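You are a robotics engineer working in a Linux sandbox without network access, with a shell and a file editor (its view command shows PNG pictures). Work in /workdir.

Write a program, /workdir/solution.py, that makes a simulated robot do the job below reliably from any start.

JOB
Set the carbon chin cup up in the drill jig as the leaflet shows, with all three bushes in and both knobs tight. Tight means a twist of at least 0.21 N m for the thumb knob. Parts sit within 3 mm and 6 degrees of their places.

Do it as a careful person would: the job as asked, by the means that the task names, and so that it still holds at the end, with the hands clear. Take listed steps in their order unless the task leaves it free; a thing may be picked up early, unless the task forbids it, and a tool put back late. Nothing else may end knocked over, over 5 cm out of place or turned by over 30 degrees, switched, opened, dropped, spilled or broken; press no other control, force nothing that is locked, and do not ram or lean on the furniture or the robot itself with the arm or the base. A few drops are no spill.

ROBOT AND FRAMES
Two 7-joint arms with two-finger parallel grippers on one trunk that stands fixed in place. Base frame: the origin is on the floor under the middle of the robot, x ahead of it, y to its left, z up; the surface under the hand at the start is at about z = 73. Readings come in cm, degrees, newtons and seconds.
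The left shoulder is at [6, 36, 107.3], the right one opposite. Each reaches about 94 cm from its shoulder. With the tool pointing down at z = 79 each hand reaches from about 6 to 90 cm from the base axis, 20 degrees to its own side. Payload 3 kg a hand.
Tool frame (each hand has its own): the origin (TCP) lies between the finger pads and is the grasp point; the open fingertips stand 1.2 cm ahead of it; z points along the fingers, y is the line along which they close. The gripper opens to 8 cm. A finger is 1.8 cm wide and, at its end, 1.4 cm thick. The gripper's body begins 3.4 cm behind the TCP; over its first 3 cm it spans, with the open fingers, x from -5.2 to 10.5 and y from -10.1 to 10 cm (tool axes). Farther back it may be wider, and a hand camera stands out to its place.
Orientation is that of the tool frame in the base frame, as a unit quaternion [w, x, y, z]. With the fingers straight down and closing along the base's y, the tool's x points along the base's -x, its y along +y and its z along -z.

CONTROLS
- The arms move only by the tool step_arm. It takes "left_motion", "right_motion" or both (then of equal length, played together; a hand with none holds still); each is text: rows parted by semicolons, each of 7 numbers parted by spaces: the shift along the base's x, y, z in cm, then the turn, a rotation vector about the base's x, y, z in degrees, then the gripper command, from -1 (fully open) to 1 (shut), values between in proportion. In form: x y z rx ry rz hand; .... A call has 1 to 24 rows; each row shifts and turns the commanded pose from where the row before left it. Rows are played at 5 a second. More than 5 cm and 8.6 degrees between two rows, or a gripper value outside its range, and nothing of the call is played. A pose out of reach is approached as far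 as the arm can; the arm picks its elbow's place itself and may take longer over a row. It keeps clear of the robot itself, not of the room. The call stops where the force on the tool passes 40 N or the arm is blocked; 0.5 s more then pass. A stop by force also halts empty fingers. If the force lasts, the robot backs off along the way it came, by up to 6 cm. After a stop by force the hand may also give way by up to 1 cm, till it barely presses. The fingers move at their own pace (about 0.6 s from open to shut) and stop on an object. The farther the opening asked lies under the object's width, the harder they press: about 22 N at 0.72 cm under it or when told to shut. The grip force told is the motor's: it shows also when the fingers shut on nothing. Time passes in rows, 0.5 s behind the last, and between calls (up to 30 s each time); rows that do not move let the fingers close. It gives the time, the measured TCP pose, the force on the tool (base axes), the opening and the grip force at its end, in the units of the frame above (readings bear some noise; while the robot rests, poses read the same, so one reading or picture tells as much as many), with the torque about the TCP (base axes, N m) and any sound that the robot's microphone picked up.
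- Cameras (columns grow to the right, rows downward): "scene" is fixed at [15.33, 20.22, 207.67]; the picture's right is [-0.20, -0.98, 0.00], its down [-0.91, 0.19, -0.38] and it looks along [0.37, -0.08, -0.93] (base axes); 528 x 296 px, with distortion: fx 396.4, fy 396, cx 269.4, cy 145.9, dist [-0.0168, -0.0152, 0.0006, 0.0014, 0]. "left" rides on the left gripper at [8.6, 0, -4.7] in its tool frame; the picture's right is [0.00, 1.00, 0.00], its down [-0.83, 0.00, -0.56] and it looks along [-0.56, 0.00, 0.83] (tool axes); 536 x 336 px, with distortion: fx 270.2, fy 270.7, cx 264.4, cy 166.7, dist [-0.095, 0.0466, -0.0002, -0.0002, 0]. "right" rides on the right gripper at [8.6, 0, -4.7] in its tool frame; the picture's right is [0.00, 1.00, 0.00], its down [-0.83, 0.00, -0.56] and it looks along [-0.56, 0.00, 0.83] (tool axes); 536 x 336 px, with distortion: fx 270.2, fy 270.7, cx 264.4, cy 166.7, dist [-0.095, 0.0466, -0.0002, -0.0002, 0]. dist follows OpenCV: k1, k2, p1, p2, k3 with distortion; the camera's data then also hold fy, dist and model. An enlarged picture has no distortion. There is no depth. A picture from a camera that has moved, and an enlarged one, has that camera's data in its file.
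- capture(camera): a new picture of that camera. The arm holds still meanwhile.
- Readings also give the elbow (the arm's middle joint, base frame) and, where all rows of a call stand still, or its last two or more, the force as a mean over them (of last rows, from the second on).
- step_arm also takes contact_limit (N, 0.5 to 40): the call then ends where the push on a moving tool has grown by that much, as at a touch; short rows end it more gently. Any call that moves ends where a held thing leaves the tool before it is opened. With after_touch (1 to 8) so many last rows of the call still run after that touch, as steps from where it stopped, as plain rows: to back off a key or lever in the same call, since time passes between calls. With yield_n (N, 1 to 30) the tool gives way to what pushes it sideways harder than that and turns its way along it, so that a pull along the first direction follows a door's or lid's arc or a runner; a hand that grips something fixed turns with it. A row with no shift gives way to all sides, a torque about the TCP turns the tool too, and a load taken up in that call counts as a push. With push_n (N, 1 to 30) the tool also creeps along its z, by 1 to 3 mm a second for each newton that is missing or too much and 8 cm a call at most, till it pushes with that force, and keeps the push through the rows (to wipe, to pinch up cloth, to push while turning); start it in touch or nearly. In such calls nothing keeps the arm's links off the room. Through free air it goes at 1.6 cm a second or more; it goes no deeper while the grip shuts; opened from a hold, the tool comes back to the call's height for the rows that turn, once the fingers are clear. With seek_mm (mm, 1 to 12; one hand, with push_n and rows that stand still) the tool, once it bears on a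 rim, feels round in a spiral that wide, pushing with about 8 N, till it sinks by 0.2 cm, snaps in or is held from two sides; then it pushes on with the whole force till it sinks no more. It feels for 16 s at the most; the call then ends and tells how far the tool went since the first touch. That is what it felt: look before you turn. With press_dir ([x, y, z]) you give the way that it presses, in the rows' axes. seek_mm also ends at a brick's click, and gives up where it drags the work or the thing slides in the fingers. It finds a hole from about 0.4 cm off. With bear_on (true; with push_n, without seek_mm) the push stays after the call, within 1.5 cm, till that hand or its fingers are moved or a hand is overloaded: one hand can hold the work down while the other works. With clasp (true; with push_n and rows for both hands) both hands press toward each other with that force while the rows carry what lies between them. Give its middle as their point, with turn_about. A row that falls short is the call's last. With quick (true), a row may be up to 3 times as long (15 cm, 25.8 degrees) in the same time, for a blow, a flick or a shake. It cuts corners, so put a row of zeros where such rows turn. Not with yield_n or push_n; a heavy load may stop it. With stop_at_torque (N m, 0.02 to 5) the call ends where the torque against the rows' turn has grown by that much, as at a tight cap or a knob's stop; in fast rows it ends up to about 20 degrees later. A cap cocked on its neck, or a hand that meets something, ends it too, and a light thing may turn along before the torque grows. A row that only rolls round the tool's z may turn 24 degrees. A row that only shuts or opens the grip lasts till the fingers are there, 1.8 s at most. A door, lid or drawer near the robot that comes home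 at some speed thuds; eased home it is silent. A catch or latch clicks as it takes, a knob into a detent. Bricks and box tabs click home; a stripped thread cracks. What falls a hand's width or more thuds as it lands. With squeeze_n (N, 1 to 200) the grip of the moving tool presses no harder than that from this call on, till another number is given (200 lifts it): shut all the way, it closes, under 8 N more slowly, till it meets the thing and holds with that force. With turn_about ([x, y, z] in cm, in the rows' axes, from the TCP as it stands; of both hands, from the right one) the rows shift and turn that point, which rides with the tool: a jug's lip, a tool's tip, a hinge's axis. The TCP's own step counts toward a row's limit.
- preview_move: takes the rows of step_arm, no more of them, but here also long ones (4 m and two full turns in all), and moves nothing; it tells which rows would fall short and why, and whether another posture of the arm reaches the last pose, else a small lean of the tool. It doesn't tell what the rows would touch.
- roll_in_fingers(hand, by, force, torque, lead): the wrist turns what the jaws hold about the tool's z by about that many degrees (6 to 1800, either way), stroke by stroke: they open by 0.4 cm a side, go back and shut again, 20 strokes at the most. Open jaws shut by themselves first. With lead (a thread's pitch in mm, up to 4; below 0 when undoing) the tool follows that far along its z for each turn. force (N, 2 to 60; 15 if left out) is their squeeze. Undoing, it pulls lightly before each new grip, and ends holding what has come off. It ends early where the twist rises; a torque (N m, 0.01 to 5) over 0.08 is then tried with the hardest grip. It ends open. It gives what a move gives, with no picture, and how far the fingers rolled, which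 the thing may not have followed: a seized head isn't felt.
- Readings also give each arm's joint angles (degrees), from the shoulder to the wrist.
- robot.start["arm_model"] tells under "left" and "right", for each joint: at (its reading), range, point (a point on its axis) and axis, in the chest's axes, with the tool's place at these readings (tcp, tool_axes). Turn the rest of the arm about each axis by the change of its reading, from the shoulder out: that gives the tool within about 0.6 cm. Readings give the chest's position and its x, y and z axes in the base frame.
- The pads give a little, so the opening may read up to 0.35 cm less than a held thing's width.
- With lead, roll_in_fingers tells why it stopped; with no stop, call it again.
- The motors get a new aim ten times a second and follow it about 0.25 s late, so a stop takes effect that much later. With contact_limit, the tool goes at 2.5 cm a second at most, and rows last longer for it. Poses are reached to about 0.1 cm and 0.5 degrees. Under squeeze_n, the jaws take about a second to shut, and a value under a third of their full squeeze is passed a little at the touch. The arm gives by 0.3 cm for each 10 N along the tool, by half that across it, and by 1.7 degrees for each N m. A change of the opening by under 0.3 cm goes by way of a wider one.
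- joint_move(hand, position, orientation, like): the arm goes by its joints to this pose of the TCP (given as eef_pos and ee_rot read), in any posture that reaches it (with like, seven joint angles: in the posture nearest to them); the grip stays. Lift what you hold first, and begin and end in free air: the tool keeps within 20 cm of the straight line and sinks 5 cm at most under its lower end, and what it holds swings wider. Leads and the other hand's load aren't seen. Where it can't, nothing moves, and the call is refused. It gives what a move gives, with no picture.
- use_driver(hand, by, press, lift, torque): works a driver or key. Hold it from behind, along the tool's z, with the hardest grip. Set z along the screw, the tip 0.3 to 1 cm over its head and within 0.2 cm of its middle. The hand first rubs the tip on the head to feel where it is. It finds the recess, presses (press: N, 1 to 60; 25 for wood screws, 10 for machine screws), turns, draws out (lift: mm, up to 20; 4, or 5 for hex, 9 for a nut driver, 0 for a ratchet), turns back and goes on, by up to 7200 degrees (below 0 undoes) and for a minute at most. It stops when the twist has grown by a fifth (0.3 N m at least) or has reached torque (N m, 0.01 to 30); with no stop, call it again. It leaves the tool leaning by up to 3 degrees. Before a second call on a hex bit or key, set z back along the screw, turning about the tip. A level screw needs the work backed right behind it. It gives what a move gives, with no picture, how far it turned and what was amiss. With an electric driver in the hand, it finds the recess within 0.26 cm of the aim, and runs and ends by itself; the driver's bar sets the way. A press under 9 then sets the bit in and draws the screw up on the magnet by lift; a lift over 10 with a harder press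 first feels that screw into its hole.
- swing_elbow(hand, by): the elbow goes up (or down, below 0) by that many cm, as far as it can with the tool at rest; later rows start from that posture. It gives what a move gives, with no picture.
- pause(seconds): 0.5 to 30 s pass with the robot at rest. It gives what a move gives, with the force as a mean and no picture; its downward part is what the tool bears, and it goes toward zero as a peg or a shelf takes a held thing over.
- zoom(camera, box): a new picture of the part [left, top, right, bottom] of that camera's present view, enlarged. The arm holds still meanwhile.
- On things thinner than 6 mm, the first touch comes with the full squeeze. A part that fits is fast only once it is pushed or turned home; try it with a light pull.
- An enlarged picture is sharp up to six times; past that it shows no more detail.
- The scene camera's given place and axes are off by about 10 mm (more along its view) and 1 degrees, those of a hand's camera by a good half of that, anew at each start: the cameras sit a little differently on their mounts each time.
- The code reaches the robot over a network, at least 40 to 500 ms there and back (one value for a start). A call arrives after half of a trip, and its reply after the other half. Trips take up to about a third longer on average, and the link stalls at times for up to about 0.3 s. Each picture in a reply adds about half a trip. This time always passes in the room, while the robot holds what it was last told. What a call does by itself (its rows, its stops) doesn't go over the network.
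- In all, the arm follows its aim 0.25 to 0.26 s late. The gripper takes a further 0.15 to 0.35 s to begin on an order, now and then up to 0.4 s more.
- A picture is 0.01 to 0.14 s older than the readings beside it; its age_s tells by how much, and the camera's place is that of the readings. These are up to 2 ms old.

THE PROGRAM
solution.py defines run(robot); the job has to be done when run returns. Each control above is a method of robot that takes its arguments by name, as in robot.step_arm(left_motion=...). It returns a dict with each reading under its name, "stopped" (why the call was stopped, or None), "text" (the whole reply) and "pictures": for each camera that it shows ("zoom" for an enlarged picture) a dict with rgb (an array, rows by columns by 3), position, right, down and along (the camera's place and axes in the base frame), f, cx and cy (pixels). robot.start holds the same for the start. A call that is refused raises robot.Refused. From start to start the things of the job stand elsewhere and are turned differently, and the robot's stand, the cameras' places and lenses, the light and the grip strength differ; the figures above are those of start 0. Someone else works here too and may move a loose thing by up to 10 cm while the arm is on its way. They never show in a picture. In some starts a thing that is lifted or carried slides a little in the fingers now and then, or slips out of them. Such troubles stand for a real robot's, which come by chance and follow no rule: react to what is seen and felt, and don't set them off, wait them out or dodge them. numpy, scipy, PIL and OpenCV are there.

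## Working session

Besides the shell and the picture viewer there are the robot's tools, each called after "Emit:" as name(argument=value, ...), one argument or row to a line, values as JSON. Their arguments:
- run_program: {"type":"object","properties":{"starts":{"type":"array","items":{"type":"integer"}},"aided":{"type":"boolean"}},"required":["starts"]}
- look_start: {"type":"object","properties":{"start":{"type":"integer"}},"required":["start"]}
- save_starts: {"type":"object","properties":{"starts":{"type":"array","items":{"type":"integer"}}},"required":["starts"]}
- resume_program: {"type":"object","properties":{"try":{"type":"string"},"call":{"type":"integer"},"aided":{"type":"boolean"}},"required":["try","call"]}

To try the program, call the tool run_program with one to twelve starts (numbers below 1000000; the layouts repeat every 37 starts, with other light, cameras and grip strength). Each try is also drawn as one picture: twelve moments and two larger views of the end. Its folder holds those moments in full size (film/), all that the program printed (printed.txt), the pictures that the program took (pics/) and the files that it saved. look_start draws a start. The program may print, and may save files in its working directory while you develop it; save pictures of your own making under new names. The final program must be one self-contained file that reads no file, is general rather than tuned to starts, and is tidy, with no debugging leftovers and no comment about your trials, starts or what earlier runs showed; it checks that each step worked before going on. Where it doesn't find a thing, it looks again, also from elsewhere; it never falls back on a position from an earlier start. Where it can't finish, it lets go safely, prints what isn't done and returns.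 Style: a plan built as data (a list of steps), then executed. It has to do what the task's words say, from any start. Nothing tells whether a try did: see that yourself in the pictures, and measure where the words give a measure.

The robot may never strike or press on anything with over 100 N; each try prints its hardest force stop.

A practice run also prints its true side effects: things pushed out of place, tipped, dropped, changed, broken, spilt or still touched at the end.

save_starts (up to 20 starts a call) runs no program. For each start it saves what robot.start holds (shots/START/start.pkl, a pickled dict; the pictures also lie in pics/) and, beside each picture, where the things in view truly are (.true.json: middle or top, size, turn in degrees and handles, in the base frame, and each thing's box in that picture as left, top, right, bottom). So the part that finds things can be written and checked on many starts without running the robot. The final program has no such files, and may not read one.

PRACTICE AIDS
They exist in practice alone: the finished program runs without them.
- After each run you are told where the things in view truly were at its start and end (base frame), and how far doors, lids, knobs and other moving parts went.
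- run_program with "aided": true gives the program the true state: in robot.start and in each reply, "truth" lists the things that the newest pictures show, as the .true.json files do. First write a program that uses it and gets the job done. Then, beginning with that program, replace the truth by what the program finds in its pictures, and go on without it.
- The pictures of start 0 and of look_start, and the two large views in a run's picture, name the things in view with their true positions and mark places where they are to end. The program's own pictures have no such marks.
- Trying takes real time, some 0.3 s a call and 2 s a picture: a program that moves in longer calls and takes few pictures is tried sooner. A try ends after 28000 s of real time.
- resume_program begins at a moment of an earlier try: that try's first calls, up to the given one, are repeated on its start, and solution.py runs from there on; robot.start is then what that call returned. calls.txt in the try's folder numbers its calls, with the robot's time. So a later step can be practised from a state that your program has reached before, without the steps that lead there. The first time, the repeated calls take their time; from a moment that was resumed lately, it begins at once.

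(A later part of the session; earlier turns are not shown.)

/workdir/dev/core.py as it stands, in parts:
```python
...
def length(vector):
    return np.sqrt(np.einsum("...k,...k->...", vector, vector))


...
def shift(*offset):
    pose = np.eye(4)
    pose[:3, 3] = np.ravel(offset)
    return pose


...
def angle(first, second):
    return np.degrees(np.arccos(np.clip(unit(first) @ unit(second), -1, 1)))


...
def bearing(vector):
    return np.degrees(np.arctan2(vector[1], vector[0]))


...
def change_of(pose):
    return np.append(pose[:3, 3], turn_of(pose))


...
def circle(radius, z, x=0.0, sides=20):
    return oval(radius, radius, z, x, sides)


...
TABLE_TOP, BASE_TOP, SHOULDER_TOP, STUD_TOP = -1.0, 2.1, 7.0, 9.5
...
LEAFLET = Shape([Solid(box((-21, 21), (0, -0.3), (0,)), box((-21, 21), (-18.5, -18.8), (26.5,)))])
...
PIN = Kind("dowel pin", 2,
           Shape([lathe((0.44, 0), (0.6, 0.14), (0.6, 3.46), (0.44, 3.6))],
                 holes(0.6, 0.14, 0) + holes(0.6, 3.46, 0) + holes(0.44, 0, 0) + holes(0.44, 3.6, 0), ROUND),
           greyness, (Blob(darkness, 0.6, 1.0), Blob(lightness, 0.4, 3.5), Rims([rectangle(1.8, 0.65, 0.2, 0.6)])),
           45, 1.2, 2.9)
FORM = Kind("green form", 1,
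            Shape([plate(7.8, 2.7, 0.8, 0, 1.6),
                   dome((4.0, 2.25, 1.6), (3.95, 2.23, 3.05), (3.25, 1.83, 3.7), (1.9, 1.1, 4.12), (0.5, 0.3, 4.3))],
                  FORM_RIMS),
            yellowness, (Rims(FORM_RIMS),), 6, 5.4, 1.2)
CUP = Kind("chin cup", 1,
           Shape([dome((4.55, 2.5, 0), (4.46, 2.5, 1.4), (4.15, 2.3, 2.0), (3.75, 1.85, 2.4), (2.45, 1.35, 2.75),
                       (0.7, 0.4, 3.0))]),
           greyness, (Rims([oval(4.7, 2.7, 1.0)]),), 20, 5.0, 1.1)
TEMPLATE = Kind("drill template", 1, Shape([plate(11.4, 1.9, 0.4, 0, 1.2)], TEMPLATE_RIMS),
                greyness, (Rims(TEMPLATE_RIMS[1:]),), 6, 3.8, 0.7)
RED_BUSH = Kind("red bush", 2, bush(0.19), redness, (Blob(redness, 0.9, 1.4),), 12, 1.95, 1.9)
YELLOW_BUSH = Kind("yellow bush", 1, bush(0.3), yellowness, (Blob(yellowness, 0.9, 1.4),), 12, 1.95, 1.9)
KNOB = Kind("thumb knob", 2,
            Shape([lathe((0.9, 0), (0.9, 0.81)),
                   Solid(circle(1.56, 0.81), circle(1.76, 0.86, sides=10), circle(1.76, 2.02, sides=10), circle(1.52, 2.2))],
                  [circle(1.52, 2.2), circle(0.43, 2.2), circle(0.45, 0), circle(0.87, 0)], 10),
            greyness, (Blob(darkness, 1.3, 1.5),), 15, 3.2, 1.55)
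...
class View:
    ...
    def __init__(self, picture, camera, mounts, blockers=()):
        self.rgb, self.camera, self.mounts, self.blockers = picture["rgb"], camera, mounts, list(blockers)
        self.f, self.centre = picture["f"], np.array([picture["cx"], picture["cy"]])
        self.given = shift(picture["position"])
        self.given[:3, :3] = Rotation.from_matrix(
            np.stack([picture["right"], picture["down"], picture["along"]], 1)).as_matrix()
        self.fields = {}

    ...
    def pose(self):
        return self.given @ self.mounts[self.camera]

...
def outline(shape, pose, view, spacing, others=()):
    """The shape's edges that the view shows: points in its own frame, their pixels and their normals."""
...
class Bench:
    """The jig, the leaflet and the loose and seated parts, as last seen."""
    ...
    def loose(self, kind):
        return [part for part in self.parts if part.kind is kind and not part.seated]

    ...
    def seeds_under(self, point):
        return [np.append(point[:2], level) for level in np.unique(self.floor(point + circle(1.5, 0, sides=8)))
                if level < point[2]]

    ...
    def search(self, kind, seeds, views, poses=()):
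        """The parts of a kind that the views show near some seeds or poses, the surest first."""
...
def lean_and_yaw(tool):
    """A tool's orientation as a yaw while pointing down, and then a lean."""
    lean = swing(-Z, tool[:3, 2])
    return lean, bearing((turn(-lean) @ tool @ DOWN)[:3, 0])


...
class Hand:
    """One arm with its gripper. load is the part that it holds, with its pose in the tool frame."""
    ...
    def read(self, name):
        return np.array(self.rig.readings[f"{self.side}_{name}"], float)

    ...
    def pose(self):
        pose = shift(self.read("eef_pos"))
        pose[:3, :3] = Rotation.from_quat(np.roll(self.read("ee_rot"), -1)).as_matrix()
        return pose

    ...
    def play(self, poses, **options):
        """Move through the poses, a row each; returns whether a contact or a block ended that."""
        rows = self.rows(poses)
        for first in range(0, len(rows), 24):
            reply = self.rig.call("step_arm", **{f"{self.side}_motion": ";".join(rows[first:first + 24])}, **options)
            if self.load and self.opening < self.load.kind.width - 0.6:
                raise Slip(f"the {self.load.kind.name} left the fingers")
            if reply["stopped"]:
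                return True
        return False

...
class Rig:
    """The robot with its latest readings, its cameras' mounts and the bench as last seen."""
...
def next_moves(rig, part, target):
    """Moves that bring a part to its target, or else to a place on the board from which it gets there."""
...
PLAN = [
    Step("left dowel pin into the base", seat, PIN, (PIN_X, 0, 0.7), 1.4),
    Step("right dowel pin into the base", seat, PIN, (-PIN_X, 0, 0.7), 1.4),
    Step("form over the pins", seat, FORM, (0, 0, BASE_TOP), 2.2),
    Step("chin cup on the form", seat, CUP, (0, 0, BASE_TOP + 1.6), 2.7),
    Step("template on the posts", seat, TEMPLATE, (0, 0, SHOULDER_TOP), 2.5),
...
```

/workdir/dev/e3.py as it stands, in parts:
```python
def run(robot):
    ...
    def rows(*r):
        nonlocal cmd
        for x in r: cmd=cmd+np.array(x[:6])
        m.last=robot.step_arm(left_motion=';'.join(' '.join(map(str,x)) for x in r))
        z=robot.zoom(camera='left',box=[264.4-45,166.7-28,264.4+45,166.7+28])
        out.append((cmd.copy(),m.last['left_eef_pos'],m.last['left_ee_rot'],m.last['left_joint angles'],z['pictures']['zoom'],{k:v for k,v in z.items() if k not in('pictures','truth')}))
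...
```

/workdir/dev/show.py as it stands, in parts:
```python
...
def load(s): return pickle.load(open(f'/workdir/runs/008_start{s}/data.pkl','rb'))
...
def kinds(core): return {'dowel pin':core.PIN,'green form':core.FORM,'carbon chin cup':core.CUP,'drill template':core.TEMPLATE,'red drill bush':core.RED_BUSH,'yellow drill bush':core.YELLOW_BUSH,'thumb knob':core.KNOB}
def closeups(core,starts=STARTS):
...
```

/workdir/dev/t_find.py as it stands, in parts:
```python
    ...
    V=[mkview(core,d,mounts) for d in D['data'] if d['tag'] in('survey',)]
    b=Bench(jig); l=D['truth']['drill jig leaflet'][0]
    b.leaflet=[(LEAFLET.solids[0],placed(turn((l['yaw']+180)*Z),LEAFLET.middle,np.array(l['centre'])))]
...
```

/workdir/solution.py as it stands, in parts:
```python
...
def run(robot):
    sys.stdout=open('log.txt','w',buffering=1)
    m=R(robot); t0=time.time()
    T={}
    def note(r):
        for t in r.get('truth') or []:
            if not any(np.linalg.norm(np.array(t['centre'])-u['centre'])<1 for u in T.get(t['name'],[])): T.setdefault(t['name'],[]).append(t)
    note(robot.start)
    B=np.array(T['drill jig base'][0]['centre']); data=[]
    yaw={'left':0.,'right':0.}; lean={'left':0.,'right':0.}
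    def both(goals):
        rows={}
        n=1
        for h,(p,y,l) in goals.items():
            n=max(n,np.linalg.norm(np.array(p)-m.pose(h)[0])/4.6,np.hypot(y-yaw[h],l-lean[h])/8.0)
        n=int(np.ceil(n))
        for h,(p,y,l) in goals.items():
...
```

```bash
cd /workdir; cat src/70_skills.py src/80_plan.py; cat dev/show.py
```

```text
# ---------------------------------------------------------------------------
# Looking
# ---------------------------------------------------------------------------

def locate_base(rig):
    left, right = rig.hands
    for hand, point in ((left, [55, 20, 112]), (right, [55, -20, 112]), (left, [45, 5, 116]), (right, [62, -5, 116])):
        rig.other(hand).park()
        hand.travel(tool_at(point, lean=10 * Y))
        jig = find_base(hand.photo())
        if jig is not None:
            return jig
    raise Setback("the jig's base is not to be seen")


def visit(hand, tool, point=None, radius=0.0):
    """A list with the view from a tool pose; empty where the arm does not get there."""
    if hand.strain(tool) == np.inf or not hand.reaches(tool):
        return []
    hand.travel(tool)
    return [hand.photo(point, radius)]


def get_bearings(rig):
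    """Find the jig's base, measure on it how the cameras sit, and find the leaflet."""
    rig.bench = bench = Bench(locate_base(rig))
    middle, views = apply(bench.jig, BASE.middle), []
    for hand in rig.hands:
        rig.other(hand).park()
        ahead = bearing(middle - hand.shoulder)
        for aside, tilt in ((-50, 34), (-25, 58), (20, 25), (50, 58), (75, 34)):
            views += visit(hand, aimed(middle, 30, ahead - hand.sign * aside, tilt), middle, 9.5)
    if min(sum(view.camera == hand.side for view in views) for hand in rig.hands) < 3:
        raise Setback("the hands cannot look at the jig's base from enough sides")
    bench.jig, shares = calibrate(bench.jig, views, rig.mounts)
    if np.median(shares) < 0.6:
        raise Setback("the views of the jig's base do not agree")
    hand = rig.hands[1]
    for distance, tilt, yaw in ((48, 55, 10), (44, 45, 30), (52, 62, 0)):
        if not bench.leaflet:
            views = visit(hand, aimed(apply(bench.jig, np.array([5, -31, 10])), distance, yaw, tilt))
            bench.find_leaflet(views) if views else None
    if not bench.leaflet:
        bench.leaflet = [(LEAFLET.solids[0], bench.jig @ shift(x, -20, TABLE_TOP)) for x in (-5, 15)]


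def survey(rig, crosswise=False):
    """Look over the whole table and find the loose parts afresh."""
    bench, views = rig.bench, []
    for hand in sorted(rig.hands, key=lambda hand: abs(hand.pose[1, 3])):
        rig.other(hand).park()
        for along in (2, 15, 28, 41, 54):
            if crosswise:
                tool = tool_at(apply(bench.jig, np.array([hand.sign * (along - 5), 13, 27])))
            else:
                tool = tool_at(apply(bench.jig, np.array([hand.sign * (along - 8.6), 0, 23])), -90 * hand.sign)
            views += visit(hand, tool)
    bench.parts = [part for part in bench.parts if part.seated]
    for kind in KINDS:
        bench.find(kind, views)


def look_at(rig, shape, pose, distance, hands, radius, but=None, count=2):
    """Views of a shape from different sides, by the first of the hands that gets enough of them."""
    middle, views = apply(pose, shape.middle), []
    for hand in hands:
        rig.other(hand).park()
        hand.set_opening(8) if hand.asked_opening < 8 else None
        taken = []
        for _, yaw, tool in viewpoints(rig, hand, shape, pose, distance, (36, 48, 24), but=but):
            if len(views) < count and all(50 < abs(yaw - other) % 360 < 310 for other in taken):
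                view = visit(hand, tool, middle if radius else None, radius)
                views, taken = views + view, taken + [yaw] * len(view)
        if len(views) >= count:
            break
    return views


def nearest_hands(rig, point):
    return sorted(rig.hands, key=lambda hand: length(hand.shoulder - point))


def look_around(rig, point):
    """Look round a place for the parts that have gone missing."""
    bench = rig.bench
    point = np.append(point[:2], bench.jig[2, 3])
    views = look_at(rig, CUP.shape, shift(point), 33, nearest_hands(rig, point), 0, count=3)
    for kind in KINDS:
        bench.find(kind, views)


def inspect(rig, part, hands):
    """Measure a loose part from near by; returns it as it is now, with the views."""
    bench, kind = rig.bench, part.kind
    bench.parts.remove(part)
    views = look_at(rig, kind.shape, part.pose, 18 + kind.shape.radius, hands, kind.shape.radius)
    found = bench.search(kind, bench.seeds_under(part.middle), views, [part.pose])
    if not found or found[0].score < SURE:
        bench.false_alarms.append(part.middle)
        look_around(rig, part.middle)
        raise Setback(f"the {kind.name} is not where it was seen")
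    bench.parts.append(found[0])
    return found[0], views


def station_watcher(rig, hand, kind, pose):
    """Bring the other hand's camera to where it sees a part that this hand holds; returns the hands that see it."""
    watcher, middle = rig.other(hand), apply(pose, kind.shape.middle)
    blockers = [(solid, hand.pose) for solid in gripper_solids(hand.opening)]
    tools = [tool for _, _, tool in viewpoints(rig, watcher, kind.shape, pose, 35, (66, 54), blockers)
             if (tool[1, 3] - middle[1]) * watcher.sign > 14]
    for tool in tools[:4]:
        if watcher.reaches(tool):
            watcher.travel(tool)
            return [hand, watcher]
    return [hand]


def measure_load(rig, hand, lookers):
    """Measure how the part sits in the fingers; returns it where it is now."""
    kind, shape = hand.load.kind, hand.load.kind.shape
    views = [looker.photo(apply(hand.pose, hand.load.middle), shape.radius) for looker in lookers]
    tool, others = hand.pose, rig.bench.bodies_near(hand.pose[:3, 3], 20)
    slid = [tool @ turn(tilt * Y) @ hand.load.pose for tilt in range(-30, 31, 3 if shape.long else 6)]
    swept = best_sweeps(shape, slid, views, lattice(tool[:3, 0], tool[:3, 2], 1.5, 0.2), 0.2, others)
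    fits = [fit(shape, pose, views, 0.35, others, trust=(0.5, 0.1, 0.5, 0.7, 6, 2 if shape.long else 12))
            for pose in (tool @ hand.load.pose, swept[0][1], swept[1][1])]
    pose, score = max(fits, key=lambda pair: pair[1] + 0.02 * (pair is fits[0]))
    if score > LIKELY:
        hand.load = Part(kind, invert(tool) @ pose, score)
    return Part(kind, tool @ hand.load.pose, score)


# ---------------------------------------------------------------------------
# Handling
# ---------------------------------------------------------------------------

def pick_up(rig, part, views, move):
    """Check a part once more from right over it, grip it and lift it."""
    bench, kind, hand = rig.bench, part.kind, move.hand
    hand.travel(backed_off(move.pick, 6))
    last = hand.photo(part.middle, kind.shape.radius)
    now = bench.judge(kind, part.pose, views + [last], part)
    others = bench.bodies_near(part.middle, 20, part)
    if now.score < SURE or share([Match(kind.shape, now.pose, last, 0.25, others)]) < LIKELY:
        raise Setback(f"the {kind.name} has moved")
    tool = shift(now.middle - part.middle) @ move.pick
    part.pose = now.pose
    hand.set_opening(kind.width + PLAY)
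    near = backed_off(tool, kind.shape.size[2] - kind.grip_height + 1.4)
    touched = hand.feel_to(near, 6, 0.5)
    if not touched:
        hand.settle(near)
        touched = hand.feel_to(tool, 6, 0.3)
    if touched and length(hand.pose[:3, 3] - tool[:3, 3]) > 0.3:
        raise Setback(f"the fingers met something on their way to the {kind.name}")
    hand.settle(tool) if not touched else None
    hand.set_opening(0)
    if abs(hand.opening - kind.width) > 0.5:
        raise Setback(f"the fingers missed the {kind.name}")
    bench.parts.remove(part)
    frames = [frame for _, frame in alike(kind, part.pose) if abs(frame[:3, 2] @ move.pick[:3, 1]) < 0.2]
    wanted = invert(move.place) @ move.target
    in_tool = min((invert(hand.pose) @ frame for frame in frames),
                  key=lambda pose: angle(pose[:3, 1], Y) + angle(pose[:3, 2], wanted[:3, 2]))
    in_tool = placed(turn(swing(in_tool[:3, 1], Y)) @ in_tool, kind.grip_height * Z,
                     apply(in_tool, kind.grip_height * Z) * (1, 0, 1))
    hand.load = Part(kind, in_tool, part.score)
    hand.play(hand.line(hand.pose, raised(hand.pose, 3), 1))


def placing_pose(hand, move):
    """The tool pose nearest to the planned one that brings the load, as it sits now, to the move's target."""
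    shape, pose = hand.load.kind.shape, move.place @ hand.load.pose
    change = turn(swing(pose[:3, 2], move.target[:3, 2]))
    if shape.long:
        along = (change @ pose)[:3, 0]
        change = turn(swing(along, move.target[:3, 0] * np.sign(along @ move.target[:3, 0]))) @ change
    return placed(change @ move.place, hand.load.middle, apply(move.target, shape.middle))


def let_go(hand):
    """Open the fingers a little and draw them away upward."""
    hand.load = None
    hand.set_opening(max(hand.opening, hand.asked_opening) + 0.8 * PLAY)
    hand.play(hand.line(hand.pose, backed_off(hand.pose, 2.5), 0.6) + hand.line(
        backed_off(hand.pose, 2.5), backed_off(hand.pose, 6.5), 2))
    hand.set_opening(8)


def put_down(rig, move, depth, force):
    """Carry the load over its target, lower it through the depth of its fit, and let go; returns it as it lies."""
    bench, hand, kind = rig.bench, move.hand, move.hand.load.kind
    hand.travel(raised(move.place, depth + 3))
    lookers = station_watcher(rig, hand, kind, hand.pose @ hand.load.pose)
    for attempt in range(4):
        measure_load(rig, hand, lookers)
        tool = placing_pose(hand, move)
        if Obstacles(bench).clearance(tool, gripper_boxes(hand.opening)) < 0.02 and attempt == 0:
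            tool = tool
        hand.feel_to(raised(tool, depth + 0.4), force, 0.4)
        hand.settle(raised(tool, depth + 0.4))
        touched = hand.feel_to(raised(tool, -0.1), force, 0.15)
        if touched and hand.pose[2, 3] > tool[2, 3] + 0.3 and depth:
            hand.play([hand.pose] * 2, push_n=8, seek_mm=3, press_dir=[0, 0, -1])
            hand.feel_to(raised(hand.pose, min(0, tool[2, 3] - 0.1 - hand.pose[2, 3])), force, 0.15)
        distance, degrees = measure_load(rig, hand, lookers).miss(move.target)
        if distance < 0.35 and degrees < 6 or not depth:
            break
        hand.play(hand.line(hand.pose, raised(hand.pose, tool[2, 3] + depth + 2 - hand.pose[2, 3]), 0.5))
    else:
        raise Setback(f"the {kind.name} does not go in")
    pose = hand.pose @ hand.load.pose
    let_go(hand)
    views = [looker.photo(apply(pose, kind.shape.middle), kind.shape.radius) for looker in lookers]
    part = max((bench.judge(kind, start, views) for start in (pose, move.target)), key=lambda part: part.score)
    bench.parts.append(part)
    return part


def recover(rig, setback):
    """After a setback: set down what a hand still holds, free the hands, and look for what has slipped."""
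    for hand in rig.hands:
        if hand.load and not isinstance(setback, Slip):
            try:
                set_aside(rig, hand)
            except Slip as slip:
                setback = slip
        lost, place = hand.load, hand.pose[:3, 3]
        if hand.asked_opening < 8:
            let_go(hand)
        if lost:
            look_around(rig, place)


def set_aside(rig, hand):
    """Set the load down on a free place of the board, turned as it hangs."""
    kind, obstacles = hand.load.kind, Obstacles(rig.bench)
    rig.other(hand).park()
    pose = hand.pose @ hand.load.pose
    axis = Z if pose[2, 2] > 0.7 or kind.shape.long else unit(pose[:3, 2] * (1, 1, 0))
    stance = invert(rig.bench.jig) @ turn(swing(pose[:3, 2], axis)) @ pose
    for site in free_sites(rig.bench, kind, obstacles, [turn(yaw * Z) @ stance for yaw in (0, 45, -45, 90)], 12):
        tool = site.pose @ invert(hand.load.pose)
        if hand.strain(tool) < np.inf and obstacles.clearance(tool, site.boxes) > 0.1:
            put_down(rig, Move(0, hand, hand.pose, tool, site.pose), 0, 4)
            return
    hand.feel_to(raised(hand.pose, -15), 4, 0.4)


def loose_part(rig, kind, target):
    """The loose part of a kind that is to go to a target; it is looked for if none is known."""
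    for crosswise in (False, True):
        if not rig.bench.loose(kind):
            survey(rig, crosswise)
    if not rig.bench.loose(kind):
        raise Setback(f"no loose {kind.name} is to be seen")
    return min(rig.bench.loose(kind), key=lambda part: (part.score < SURE, length(part.middle - target[:3, 3])))


def seat(rig, step):
    """Bring a part into its place in the jig, by way of the board if it has to be turned over or handed on."""
    kind, target = step.kind, rig.bench.jig @ shift(step.place)
    for _ in range(4):
        part = loose_part(rig, kind, target)
        first = next(next_moves(rig, part, target), None)
        hands = [first.hand, rig.other(first.hand)] if first else nearest_hands(rig, part.middle)
        part, views = inspect(rig, part, hands)
        for move in next_moves(rig, part, target):
            rig.other(move.hand).park()
            if move.hand.reaches(backed_off(move.pick, 6), move.pick, raised(move.pick, 10),
                                 raised(move.place, 8), move.place):
                break
        else:
            raise Setback(f"there is no way to grip the {kind.name}")
        pick_up(rig, part, views, move)
        if move.target is target:
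            part = put_down(rig, move, step.depth, step.force)
            distance, degrees = part.miss(target)
            if part.score < LIKELY or distance > 0.28 or degrees > 5:
                raise Setback(f"the {kind.name} does not sit in its place")
            part.seated = True
            return
        put_down(rig, move, 0, 3)
    raise Setback(f"the {kind.name} has not reached the jig")


def tighten(rig, step):
    """Run a knob down its stud, and tighten it."""
    bench, home = rig.bench, rig.bench.jig @ shift(step.place)
    knob = min((part for part in bench.parts if part.kind is KNOB and part.seated), key=lambda part: part.miss(home)[0])
    grip = apply(home, (KNOB.grip_height + 0.5) * Z) + (knob.pose[2, 3] - home[2, 3]) * Z
    yaws = [bearing(knob.pose[:3, 0]) + 36 * k for k in range(10)]
    hand, tool = min(((hand, tool_at(grip, yaw)) for hand in rig.hands for yaw in yaws),
                     key=lambda pair: pair[0].strain(pair[1]) + abs(pair[0].posture(pair[1])[3] + 45) / 90)
    rig.other(hand).park()
    hand.travel(raised(tool, 4))
    hand.set_opening(KNOB.width + PLAY)
    hand.settle(raised(tool, 2))
    if hand.feel_to(tool, 5):
        raise Setback("the fingers met something on their way to the knob")
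    hand.settle(tool)
    for _ in range(4):
        reply = rig.call("roll_in_fingers", hand=hand.side, by=1440, lead=PITCH, torque=TORQUE)
        print(reply["text"].split("\n")[0:3], reply["stopped"])
        if reply["fingers rolled"] < 1400:
            break
    let_go(hand)


# ---------------------------------------------------------------------------
# The job
# ---------------------------------------------------------------------------

PITCH, TORQUE = 1.25, 0.3


@dataclass(frozen=True)
class Step:
    """place is where the part's underside goes in the jig's frame, depth how far the fit guides it there."""
    name: str
    action: object
    kind: Kind
    place: tuple
    depth: float = 0.0
    force: float = 6.0


PLAN = [
    Step("left dowel pin into the base", seat, PIN, (PIN_X, 0, 0.7), 1.4),
    Step("right dowel pin into the base", seat, PIN, (-PIN_X, 0, 0.7), 1.4),
    Step("form over the pins", seat, FORM, (0, 0, BASE_TOP), 2.2),
    Step("chin cup on the form", seat, CUP, (0, 0, BASE_TOP + 1.6), 2.7),
    Step("template on the posts", seat, TEMPLATE, (0, 0, SHOULDER_TOP), 2.5),
    Step("left red bush into the template", seat, RED_BUSH, (BUSH_X, 0, SHOULDER_TOP), 1.2),
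    Step("yellow bush into the template", seat, YELLOW_BUSH, (0, 0, SHOULDER_TOP), 1.2),
    Step("right red bush into the template", seat, RED_BUSH, (-BUSH_X, 0, SHOULDER_TOP), 1.2),
    Step("left knob on its stud", seat, KNOB, (POST_X, 0, 8.9), 0.6, 3),
    Step("left knob tight", tighten, KNOB, (POST_X, 0, 8.2)),
    Step("right knob on its stud", seat, KNOB, (-POST_X, 0, 8.9), 0.6, 3),
    Step("right knob tight", tighten, KNOB, (-POST_X, 0, 8.2)),
]


def persist(rig, name, action, tries):
    """Try an action until it works; returns whether it did."""
    for _ in range(tries):
        try:
            action()
            print(f"done: {name}")
            return True
        except Setback as setback:
            print(f"{name}: {setback}")
            try:
                recover(rig, setback)
            except Setback as further:
                print(f"{name}: {further}")
    return False


def run(robot):
    rig, left = Rig(robot), list(PLAN)
    if persist(rig, "finding the jig", lambda: get_bearings(rig), 3):
        while left and persist(rig, left[0].name, lambda: left[0].action(rig, left[0]), 6):
            left.pop(0)
    for hand in rig.hands:
        persist(rig, f"{hand.side} hand clear", hand.park, 2)
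    if left:
        print("not done: " + "; ".join(step.name for step in left))
import pickle,sys,numpy as np,cv2
def grid(ims,out,cols,scale=1.0):
    h=max(i.shape[0] for i in ims); w=max(i.shape[1] for i in ims)
    W=np.zeros((h*((len(ims)+cols-1)//cols),w*cols,3),np.uint8)
    for k,i in enumerate(ims):
        if i.ndim==2: i=np.dstack([i]*3)
        W[(k//cols)*h:(k//cols)*h+i.shape[0],(k%cols)*w:(k%cols)*w+i.shape[1]]=np.clip(i,0,255)
    if scale!=1: W=cv2.resize(W,None,fx=scale,fy=scale,interpolation=cv2.INTER_AREA if scale<1 else cv2.INTER_CUBIC)
    cv2.imwrite(out,W[...,::-1])
def load(s): return pickle.load(open(f'/workdir/runs/008_start{s}/data.pkl','rb'))
def overlay(core,shape,pose,view,scale=1,others=(),img=None,color=(255,0,255),sp=None):
    im=cv2.resize(view.rgb,None,fx=scale,fy=scale,interpolation=cv2.INTER_CUBIC) if img is None else img
    _,uv,_=core.outline(shape,pose,view,sp or max(0.08,shape.radius/60),others)
    for u,v in (uv+.5)*scale-.5: cv2.circle(im,(int(u*16),int(v*16)),12,color,-1,cv2.LINE_AA,4)
    return im
STARTS=[2,3,4,7,8,9,11,13,14,15,17,18]
def kinds(core): return {'dowel pin':core.PIN,'green form':core.FORM,'carbon chin cup':core.CUP,'drill template':core.TEMPLATE,'red drill bush':core.RED_BUSH,'yellow drill bush':core.YELLOW_BUSH,'thumb knob':core.KNOB}
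def closeups(core,starts=STARTS):
    cal=pickle.load(open('/workdir/dev/cal.pkl','rb')); out=[]
    for s in starts:
        D=load(s); jig,mounts=cal[s]; C=[d for d in D['data'] if d['tag'].startswith('close:')]
        for a,b in zip(C[::2],C[1::2]):
            name=a['tag'][6:]
            if name not in kinds(core): continue
            t=min(D['truth'][name],key=lambda t:np.linalg.norm(np.array(t['centre'])-a['P']))
            out.append((s,name,t,[core.View(d['pic'],d['hand'],mounts) for d in (a,b)]))
    return out
def truepose(core,shape,t): return core.placed(core.turn(t['yaw']*core.Z),shape.middle,np.array(t['centre']))
def crop(core,shape,pose,view,size=260,draw=True,pad=1.15):
    c=view.project(core.apply(pose,shape.middle)); r=view.scale(core.apply(pose,shape.middle))*shape.radius*pad; k=size/(2*r)
    M=np.array([[k,0,size/2-k*c[0]],[0,k,size/2-k*c[1]]]); im=cv2.warpAffine(view.rgb,M,(size,size),flags=cv2.INTER_CUBIC)
    if draw:
        _,uv,_=core.outline(shape,pose,view,max(0.1,shape.radius/30))
        for u,v in (uv-c)*k+size/2: cv2.circle(im,(int(u*16),int(v*16)),13,(255,0,255),-1,cv2.LINE_AA,4)
    return im

def toolpose(core,p,q):
    T=core.shift(p); T[:3,:3]=core.Rotation.from_quat([*q[1:],q[0]]).as_matrix(); return T
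def mkview(core,d,mounts,w=8.0):
    T=toolpose(core,d['p'],d['q'])
    return core.View(d['pic'],d['hand'],mounts,[(s,T) for s in core.gripper_solids(w)[:6]])
```

```bash
cd /workdir; cat > dev/debug.py <<'EOF'


# ===== development wrapper (not part of the final program) =====
import time as _time, traceback as _tb, pickle as _pickle, os as _os
np.set_printoptions(precision=2, suppress=True, linewidth=200)
_LOG = open("log.txt", "w", buffering=1)
_S = {"rig": None, "depth": 0, "calls": 0, "truth": [], "pic": 0}
_NAMES = {'dowel pin': PIN, 'green form': FORM, 'carbon chin cup': CUP, 'drill template': TEMPLATE, 'red drill bush': RED_BUSH,
          'yellow drill bush': YELLOW_BUSH, 'thumb knob': KNOB}
def _log(*a):
    t = _S["rig"].readings.get("t", 0) if _S["rig"] else 0
    _LOG.write(f"[{t:7.1f} #{_S['calls']:4d}] " + "  " * _S["depth"] + " ".join(str(x) for x in a) + "\n")
_print = print
def print(*a):
    _log("PRINT", *a)
    if not str(a[0]).startswith("done"): _print(*a)
def _d(x):
    if isinstance(x, Part):
        s = f"<{x.kind.name} mid={x.middle} tilt={angle(x.pose[:3,2],Z):.0f} yaw={bearing(x.pose[:3,0]):.0f} sc={x.score:.2f}"
        T = [t for t in _S["truth"] if _NAMES.get(t.get("name")) is x.kind]
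        if T:
            t = min(T, key=lambda t: length(np.array(t["centre"]) - x.middle))
            s += f" err={x.middle-np.array(t['centre'])} ttilt={t.get('tilt')} tyaw={t.get('yaw')}"
        return s + ">"
    if isinstance(x, Move): return f"<move {x.hand.side} cost={x.cost:.2f} pick={_d(x.pick)} place={_d(x.place)}>"
    if isinstance(x, np.ndarray) and x.shape == (4, 4):
        if x[2, 2] < -0.3:
            l, y = lean_and_yaw(x); return f"T({x[:3,3]} yaw={y:.0f} lean={l[:2].round()})"
        return f"P({x[:3,3]} yaw={bearing(x[:3,0]):.1f} tilt={angle(x[:3,2],Z):.0f})"
    if isinstance(x, (list, tuple)): return "[" + ", ".join(_d(y) for y in x) + "]"
    if isinstance(x, Hand): return x.side
    if isinstance(x, (Kind, Step)): return x.name
    if isinstance(x, (Rig, Bench, View, Shape)): return type(x).__name__[0]
    if isinstance(x, float): return f"{x:.2f}"
    return str(x)
def _trace(owner, name, enter=True):
    f = owner[name] if isinstance(owner, dict) else getattr(owner, name)
    def g(*a, **k):
        if enter: _log(f"> {name}", *[_d(x) for x in a if not isinstance(x, (Rig, Bench))], *[f"{n}={_d(v)}" for n, v in k.items()])
        _S["depth"] += 1; c = _time.process_time()
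        try: r = f(*a, **k)
        except Setback as e:
            _S["depth"] -= 1; _log(f"! {name}: {e}"); raise
        _S["depth"] -= 1
        if r is not None or not enter: _log(f"< {name}", _d(r), f"cpu={_time.process_time()-c:.1f}")
        return r
    if isinstance(owner, dict): owner[name] = g
    else: setattr(owner, name, g)
_call = Rig.call
def _logged_call(self, control, **k):
    _S["rig"] = self
    r = _call(self, control, **k); _S["calls"] += 1
    if r.get("truth"): 
        names = {t["name"] for t in r["truth"]}
        _S["truth"] = list(r["truth"]) + [t for t in _S["truth"] if t["name"] not in names]
    side = k.get("hand") or k.get("camera") or ("left" if "left_motion" in k else "right")
    h = self.hands[side == "right"]
    args = {n: (v.count(";") + 1 if n.endswith("motion") else v) for n, v in k.items() if n not in ("position", "orientation", "like")}
    if control == "zoom": _log("  .", control, args)
    else: _log("  .", control, args, _d(h.pose), f"w={h.opening:.2f} F={h.read('contact_force')} M={h.read('moment')} q={h.read('joint angles').round().astype(int)}", "STOP " + str(r["stopped"]) if r.get("stopped") else "")
    if control not in ("zoom", "step_arm") or "seek_mm" in k or "Sound" in r["text"] or "sound" in r["text"]:
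        _log("    text:", " | ".join(l for l in r["text"].split("\n") if not l.startswith(("left_", "right_", "chest", "t:", "truth")))[:600])
    return r
Rig.call = _logged_call
_reaches = Hand.reaches
def _logged_reaches(self, *g):
    r = _reaches(self, *g); _S["calls"] += 1
    if not r: _log("  . NO REACH", self.side, _d(g))
    return r
Hand.reaches = _logged_reaches
def _save(tag, views, parts):
    ims = []
    for v in views:
        im = v.rgb.copy()
        for p in parts:
            _, uv, _n = outline(p.kind.shape, p.pose, v, max(0.15, p.kind.shape.radius / 30))
            for a, b in uv: cv2.circle(im, (int(a * 16), int(b * 16)), 14, (255, 0, 255), -1, cv2.LINE_AA, 4)
        ims.append(cv2.resize(im, (536, 336)))
    if ims:
        _S["pic"] += 1
        _os.makedirs("dbg", exist_ok=True)
        cv2.imwrite(f"dbg/{_S['pic']:03d}_{tag}.jpg", np.hstack(ims)[..., ::-1]); _log("    pic", _S["pic"], tag)
def _dump(tag, obj):
    _os.makedirs("dump", exist_ok=True)
    _pickle.dump(obj, open(f"dump/{_S['calls']:04d}_{tag}.pkl", "wb"))
_photo = Hand.photo
_S["views"] = []
def _logged_photo(self, *a, **k):
    v = _photo(self, *a, **k); _S["views"] = _S["views"][-3:] + [v]
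    rig = self.rig
    _dump("photo", dict(rgb=cv2.imencode(".png", v.rgb)[1], camera=v.camera, f=v.f, centre=v.centre, given=v.given, mounts={c: m.copy() for c, m in rig.mounts.items()},
        hands=[(h.pose, h.opening, (h.load.kind.name, h.load.pose) if h.load else None) for h in rig.hands], truth=_S["truth"],
        jig=rig.bench.jig if rig.bench else None, leaflet=[p for _, p in rig.bench.leaflet] if rig.bench else [],
        parts=[(p.kind.name, p.pose, p.score, p.seated) for p in rig.bench.parts] if rig.bench else []))
    return v
Hand.photo = _logged_photo
def _after(name, hook):
    f = globals()[name]
    def g(*a, **k):
        r = f(*a, **k); hook(r, *a, **k); return r
    globals()[name] = g
_after("inspect", lambda r, *a, **k: _save("inspect", r[1], [r[0]]))
_after("measure_load", lambda r, rig, hand, lookers, *a, **k: _save("load", _S["views"][-len(lookers):], [r]))
_after("put_down", lambda r, *a, **k: _save("put", _S["views"][-2:], [r]) if r else None)
_after("survey", lambda r, rig, *a, **k: [_log("   found", _d(p)) for p in rig.bench.parts])
_after("look_around", lambda r, rig, *a, **k: [_log("   found", _d(p)) for p in rig.bench.parts if not p.seated])
_after("get_bearings", lambda r, rig: _log("   jig", _d(rig.bench.jig), "leaflet", _d([p for _, p in rig.bench.leaflet]), {c: change_of(m) for c, m in rig.mounts.items()},
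       [(t["name"], t["centre"], t.get("yaw")) for t in _S["truth"] if t["name"] in ("drill jig base", "drill jig leaflet")]))
for _n in "locate_base get_bearings survey look_around inspect station_watcher measure_load pick_up let_go put_down recover set_aside loose_part seat tighten calibrate audit".split():
    if _n in globals(): _trace(globals(), _n)
_trace(Bench, "search", False)
_trace(Hand, "travel")
for _k, _s in enumerate(PLAN):
    object.__setattr__(_s, "action", globals()[_s.action.__name__])
_run = run
def run(robot):
    try: _run(robot)
    except Exception:
        _log(_tb.format_exc()); _print(_tb.format_exc()[-1500:])
    _log("END cpu", _time.process_time())
    _print(f"t={_S['rig'].readings['t']:.0f} calls={_S['calls']} cpu={_time.process_time():.0f}")
EOF
cat > dev/build.sh <<'EOF'
#!/bin/bash
# build.sh [final]
cd /workdir; cat src/*.py > dev/core.py
if [ "$1" = final ]; then cp dev/core.py solution.py; else cat dev/core.py dev/debug.py > solution.py; fi
EOF
cp solution.py dev/collect.py
cat > dev/t_plan.py <<'EOF'
import os; os.environ['OMP_NUM_THREADS']=os.environ['OPENBLAS_NUM_THREADS']='1'
import sys,time,pickle,numpy as np; sys.path.insert(0,'/workdir/dev')
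import core; from core import *; from show import *
np.set_printoptions(precision=1,suppress=True,linewidth=200)
cal=pickle.load(open('/workdir/dev/cal.pkl','rb'))
class R: start={}
for s in [int(x) for x in sys.argv[1].split(',')]:
    D=load(s); jig,mounts=cal[s]; rig=Rig(R()); rig.bench=b=Bench(jig); rig.mounts.update(mounts)
    b.leaflet=[(LEAFLET.solids[0], jig@shift(x,-20,TABLE_TOP)) for x in (-5,15)]
    for _,name,t,views in closeups(core,[s]):
        k=kinds(core)[name]; f=b.search(k,b.seeds_under(np.array(t['centre'])),views)
        if f: b.parts.append(f[0])
        else: print('miss',name)
    print('start',s,jig[:3,3])
    for st in PLAN:
        if st.action is not seat: continue
        target=jig@shift(st.place)
        for _ in range(4):
            L=b.loose(st.kind)
            if not L: print('  none',st.name); break
            p=min(L,key=lambda p:length(p.middle-target[:3,3])); c=time.process_time()
            m=next(next_moves(rig,p,target),None)
            if m is None: print('  NO MOVE',st.name,p.middle,angle(p.pose[:3,2],Z)); b.parts.remove(p); break
            (l1,y1),(l2,y2)=lean_and_yaw(m.pick),lean_and_yaw(m.place)
            print(f'  {st.name:34s} {m.hand.side:5s} cost {m.cost:.2f} from {p.middle} tilt {angle(p.pose[:3,2],Z):.0f} yaw {y1:.0f} lean {length(l1):.0f} -> {m.target[:3,3]} yaw {y2:.0f} lean {length(l2):.0f} {"" if m.target is target else "VIA"} cpu {time.process_time()-c:.1f}')
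            p.pose=m.target
            if m.target is target: p.seated=True; break
EOF
dev/build.sh; python dev/t_plan.py 2,11,15,18
```

```text
start 2 [59.3 12.  74. ]
  left dowel pin into the base       left  cost 1.48 from [52.2 17.6 75.8] tilt 0 yaw -15 lean 18 -> [59.3 18.4 74.7] yaw -60 lean 18  cpu 5.8
  right dowel pin into the base      left  cost 2.05 from [50.6 35.5 75.8] tilt 0 yaw -0 lean 18 -> [59.3  5.6 74.7] yaw 45 lean 18  cpu 5.3
  form over the pins                 left  cost 1.81 from [68.3 48.1 76.2] tilt 0 yaw 2 lean 12 -> [59.3 12.  76.1] yaw -90 lean 12  cpu 0.6
  chin cup on the form               left  cost 1.69 from [71.2 38.6 75.5] tilt 0 yaw -1 lean 12 -> [59.3 12.  77.7] yaw -90 lean 12  cpu 0.6
  template on the posts              right cost 2.26 from [ 68.1 -15.5  74.6] tilt 0 yaw 94 lean 0 -> [59.3 12.  81. ] yaw 90 lean 0  cpu 0.2
  left red bush into the template    left  cost 2.48 from [ 48.2 -25.   75.2] tilt 0 yaw 165 lean 6 -> [59.3 14.7 81. ] yaw -75 lean 6  cpu 9.3
  yellow bush into the template      left  cost 1.97 from [72.3  8.3 75.3] tilt 0 yaw -120 lean 6 -> [59.3 12.  81. ] yaw -75 lean 6  cpu 9.6
  NO MOVE right red bush into the template [ 55.3 -32.7  73.9] 88.97034059620044
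  left knob on its stud              right cost 2.79 from [43.6 14.5 74.3] tilt 5 yaw 58 lean 10 -> [59.3 21.8 82.9] yaw -162 lean 12  cpu 2.6
  right knob on its stud             right cost 0.71 from [ 75.2 -18.6  75. ] tilt 0 yaw 76 lean 0 -> [59.3  2.2 82.9] yaw 90 lean 0  cpu 0.7
start 11 [64.3  7.  74. ]
  left dowel pin into the base       left  cost 1.92 from [74.5  3.3 75.7] tilt 0 yaw -165 lean 6 -> [64.3 13.4 74.7] yaw -60 lean 6  cpu 7.6
  right dowel pin into the base      left  cost 1.29 from [76.3 26.5 75.8] tilt 0 yaw -90 lean 6 -> [64.3  0.6 74.7] yaw -135 lean 6  cpu 3.4
  form over the pins                 left  cost 1.54 from [77.5 38.8 76.1] tilt 0 yaw -85 lean 6 -> [64.3  7.  76.1] yaw -90 lean 6  cpu 0.3
  chin cup on the form               right cost 3.20 from [48.3  4.3 75.2] tilt 12 yaw 52 lean 11 -> [64.3  7.  77.7] yaw 90 lean 12  cpu 1.4
  template on the posts              right cost 1.55 from [ 77.  -26.7  74.6] tilt 0 yaw 76 lean 0 -> [64.3  7.  81. ] yaw 90 lean 0  cpu 0.3
  left red bush into the template    left  cost 2.44 from [46.4 -6.  74.2] tilt 0 yaw -45 lean 6 -> [64.3  9.7 81. ] yaw -75 lean 6  cpu 13.9
  yellow bush into the template      left  cost 4.06 from [77.8  0.9 75.2] tilt 0 yaw -45 lean 6 -> [64.3  7.  81. ] yaw -120 lean 6  cpu 7.4
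  right red bush into the template   left  cost 1.93 from [ 50.  -12.2  75.2] tilt 0 yaw -90 lean 6 -> [64.3  4.3 81. ] yaw -75 lean 6  cpu 10.7
  left knob on its stud              left  cost 1.88 from [78.6 10.8 75.1] tilt 0 yaw -29 lean 6 -> [64.3 16.8 82.9] yaw -126 lean 6  cpu 2.6
  right knob on its stud             left  cost 3.52 from [ 48.7 -29.5  74.4] tilt 49 yaw 179 lean 25 -> [64.3 -2.8 82.9] yaw -126 lean 24  cpu 1.7
start 15 [64.2  2.1 74. ]
  left dowel pin into the base       left  cost 1.45 from [46.6  5.  74.7] tilt 0 yaw -45 lean 18 -> [64.3  8.5 74.7] yaw -60 lean 18  cpu 8.3
  right dowel pin into the base      right cost 0.91 from [48.3 23.  74.7] tilt 0 yaw 165 lean 6 -> [64.2 -4.3 74.7] yaw 60 lean 6  cpu 4.4
  form over the pins                 left  cost 1.98 from [58.  39.6 76.1] tilt 0 yaw 27 lean 12 -> [64.2  2.1 76.1] yaw -90 lean 12  cpu 0.5
  chin cup on the form               left  cost 2.52 from [64.5 27.6 75.5] tilt 0 yaw -95 lean 0 -> [64.2  2.1 77.7] yaw -90 lean 0  cpu 0.5
  template on the posts              right cost 1.91 from [ 76.2 -22.5  74.5] tilt 1 yaw 90 lean 1 -> [64.2  2.1 81. ] yaw 90 lean 0  cpu 0.2
  left red bush into the template    left  cost 2.75 from [74.1  3.3 75.3] tilt 0 yaw -165 lean 6 -> [64.3  4.8 81. ] yaw -75 lean 6  cpu 8.8
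  NO MOVE yellow bush into the template [ 56.1 -41.1  74.3] 179.96401681393777
  right red bush into the template   right cost 3.42 from [ 82.5 -22.3  74.3] tilt 0 yaw 15 lean 6 -> [64.2 -0.6 81. ] yaw 105 lean 6  cpu 4.8
  left knob on its stud              right cost 1.32 from [51.  12.4 75.1] tilt 0 yaw 77 lean 12 -> [64.3 11.9 82.9] yaw 162 lean 12  cpu 3.2
  right knob on its stud             left  cost 1.43 from [48.  -9.7 74.1] tilt 0 yaw -8 lean 12 -> [64.2 -7.7 82.9] yaw -162 lean 12  cpu 3.0
start 18 [69.3 17.  73.9]
  left dowel pin into the base       left  cost 0.86 from [76.  41.4 75.8] tilt 0 yaw -30 lean 6 -> [69.3 23.4 74.6] yaw -60 lean 6  cpu 4.6
  right dowel pin into the base      left  cost 1.55 from [54.1 10.8 74.7] tilt 0 yaw -30 lean 12 -> [69.3 10.6 74.6] yaw 45 lean 12  cpu 9.1
  form over the pins                 left  cost 2.04 from [68.3 56.5 75.8] tilt 14 yaw 2 lean 10 -> [69.3 17.  76. ] yaw -90 lean 6  cpu 0.5
  chin cup on the form               left  cost 2.18 from [68.2 42.9 75.5] tilt 4 yaw -47 lean 12 -> [69.3 17.  77.6] yaw -90 lean 12  cpu 0.3
  NO MOVE template on the posts [ 83.4 -13.4  74.6] 0.1240518090753521
  left red bush into the template    left  cost 2.84 from [83.6 13.1 75.2] tilt 0 yaw -45 lean 12 -> [69.3 19.7 80.9] yaw -105 lean 12  cpu 4.3
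  yellow bush into the template      left  cost 1.60 from [70.6 -2.9 75.2] tilt 0 yaw -150 lean 12 -> [69.3 17.  80.9] yaw -75 lean 12  cpu 5.0
  right red bush into the template   left  cost 1.34 from [68.7 -6.5 75.2] tilt 0 yaw -45 lean 6 -> [69.3 14.3 80.9] yaw -105 lean 6  cpu 7.4
  left knob on its stud              left  cost 1.11 from [59.2  8.5 75.1] tilt 0 yaw 1 lean 12 -> [69.3 26.8 82.8] yaw -18 lean 12  cpu 2.9
  right knob on its stud             right cost 5.67 from [ 62.5 -23.8  74.5] tilt 90 yaw -48 lean 48 -> [69.3  7.2 82.8] yaw 90 lean 42  cpu 0.6
```

Emit:
run_program(
  starts=[1],
  aided=true,
)

```text
start 1: the program ran to its end; ended at 93 s after 54 calls; force stops 5, the hardest at 49 N; side effects: none; picture: runs/009_start1/film.png
truly, at the start (base frame, cm): dowel pin middle [55.1, 2.0, 75.8], turned 57.0 degrees; dowel pin middle [53.8, -12.6, 75.8], turned -36.0 degrees; green form middle [77.2, 32.4, 76.1], turned 171.0 degrees; carbon chin cup middle [72.9, 20.4, 75.5], turned -168.0 degrees; drill template middle [71.0, -24.2, 74.6], turned 175.0 degrees; red drill bush middle [71.1, -30.5, 75.2], turned 124.0 degrees; yellow drill bush middle [56.5, -1.6, 75.2], turned 89.0 degrees; red drill bush middle [68.0, -34.8, 75.2], turned -46.0 degrees; thumb knob middle [56.1, -43.4, 74.1], turned 117.0 degrees; thumb knob middle [47.0, -36.4, 74.1], turned 16.0 degrees; drill jig base middle [64.3, -3.0, 78.7], turned -90.0 degrees; drill jig kit board middle [65.8, -3.0, 74.2], turned -90.0 degrees
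truly, at the end (base frame, cm): dowel pin middle [55.1, 2.0, 75.8], turned 57.0 degrees; dowel pin middle [53.8, -12.6, 75.8], turned -36.0 degrees; green form middle [77.2, 32.4, 76.1], turned 171.0 degrees; carbon chin cup middle [72.9, 20.4, 75.5], turned -168.0 degrees; drill template middle [71.0, -24.2, 74.6], turned 175.0 degrees; red drill bush middle [71.1, -30.5, 75.2], turned 124.0 degrees; yellow drill bush middle [56.5, -1.6, 75.2], turned 89.0 degrees; red drill bush middle [68.0, -34.8, 75.2], turned -46.0 degrees; thumb knob middle [56.1, -43.4, 74.1], turned 117.0 degrees; thumb knob middle [47.0, -36.4, 74.1], turned 16.0 degrees
finding the jig: the left arm was stopped on its way
finding the jig: the left arm was stopped on its way
finding the jig: the left arm was stopped on its way
left hand clear: the left arm was stopped on its way
left hand clear: the left arm was stopped on its way
not done: left dowel pin into the base; right dowel pin into the base; form over the pins; chin cup on the form; template on the posts; left red bush into the template; yellow bush into the template; right red bush into the template; left knob on its stud; left knob tight; right knob on its stud; right knob tight
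t=93 calls=54 cpu=13
```

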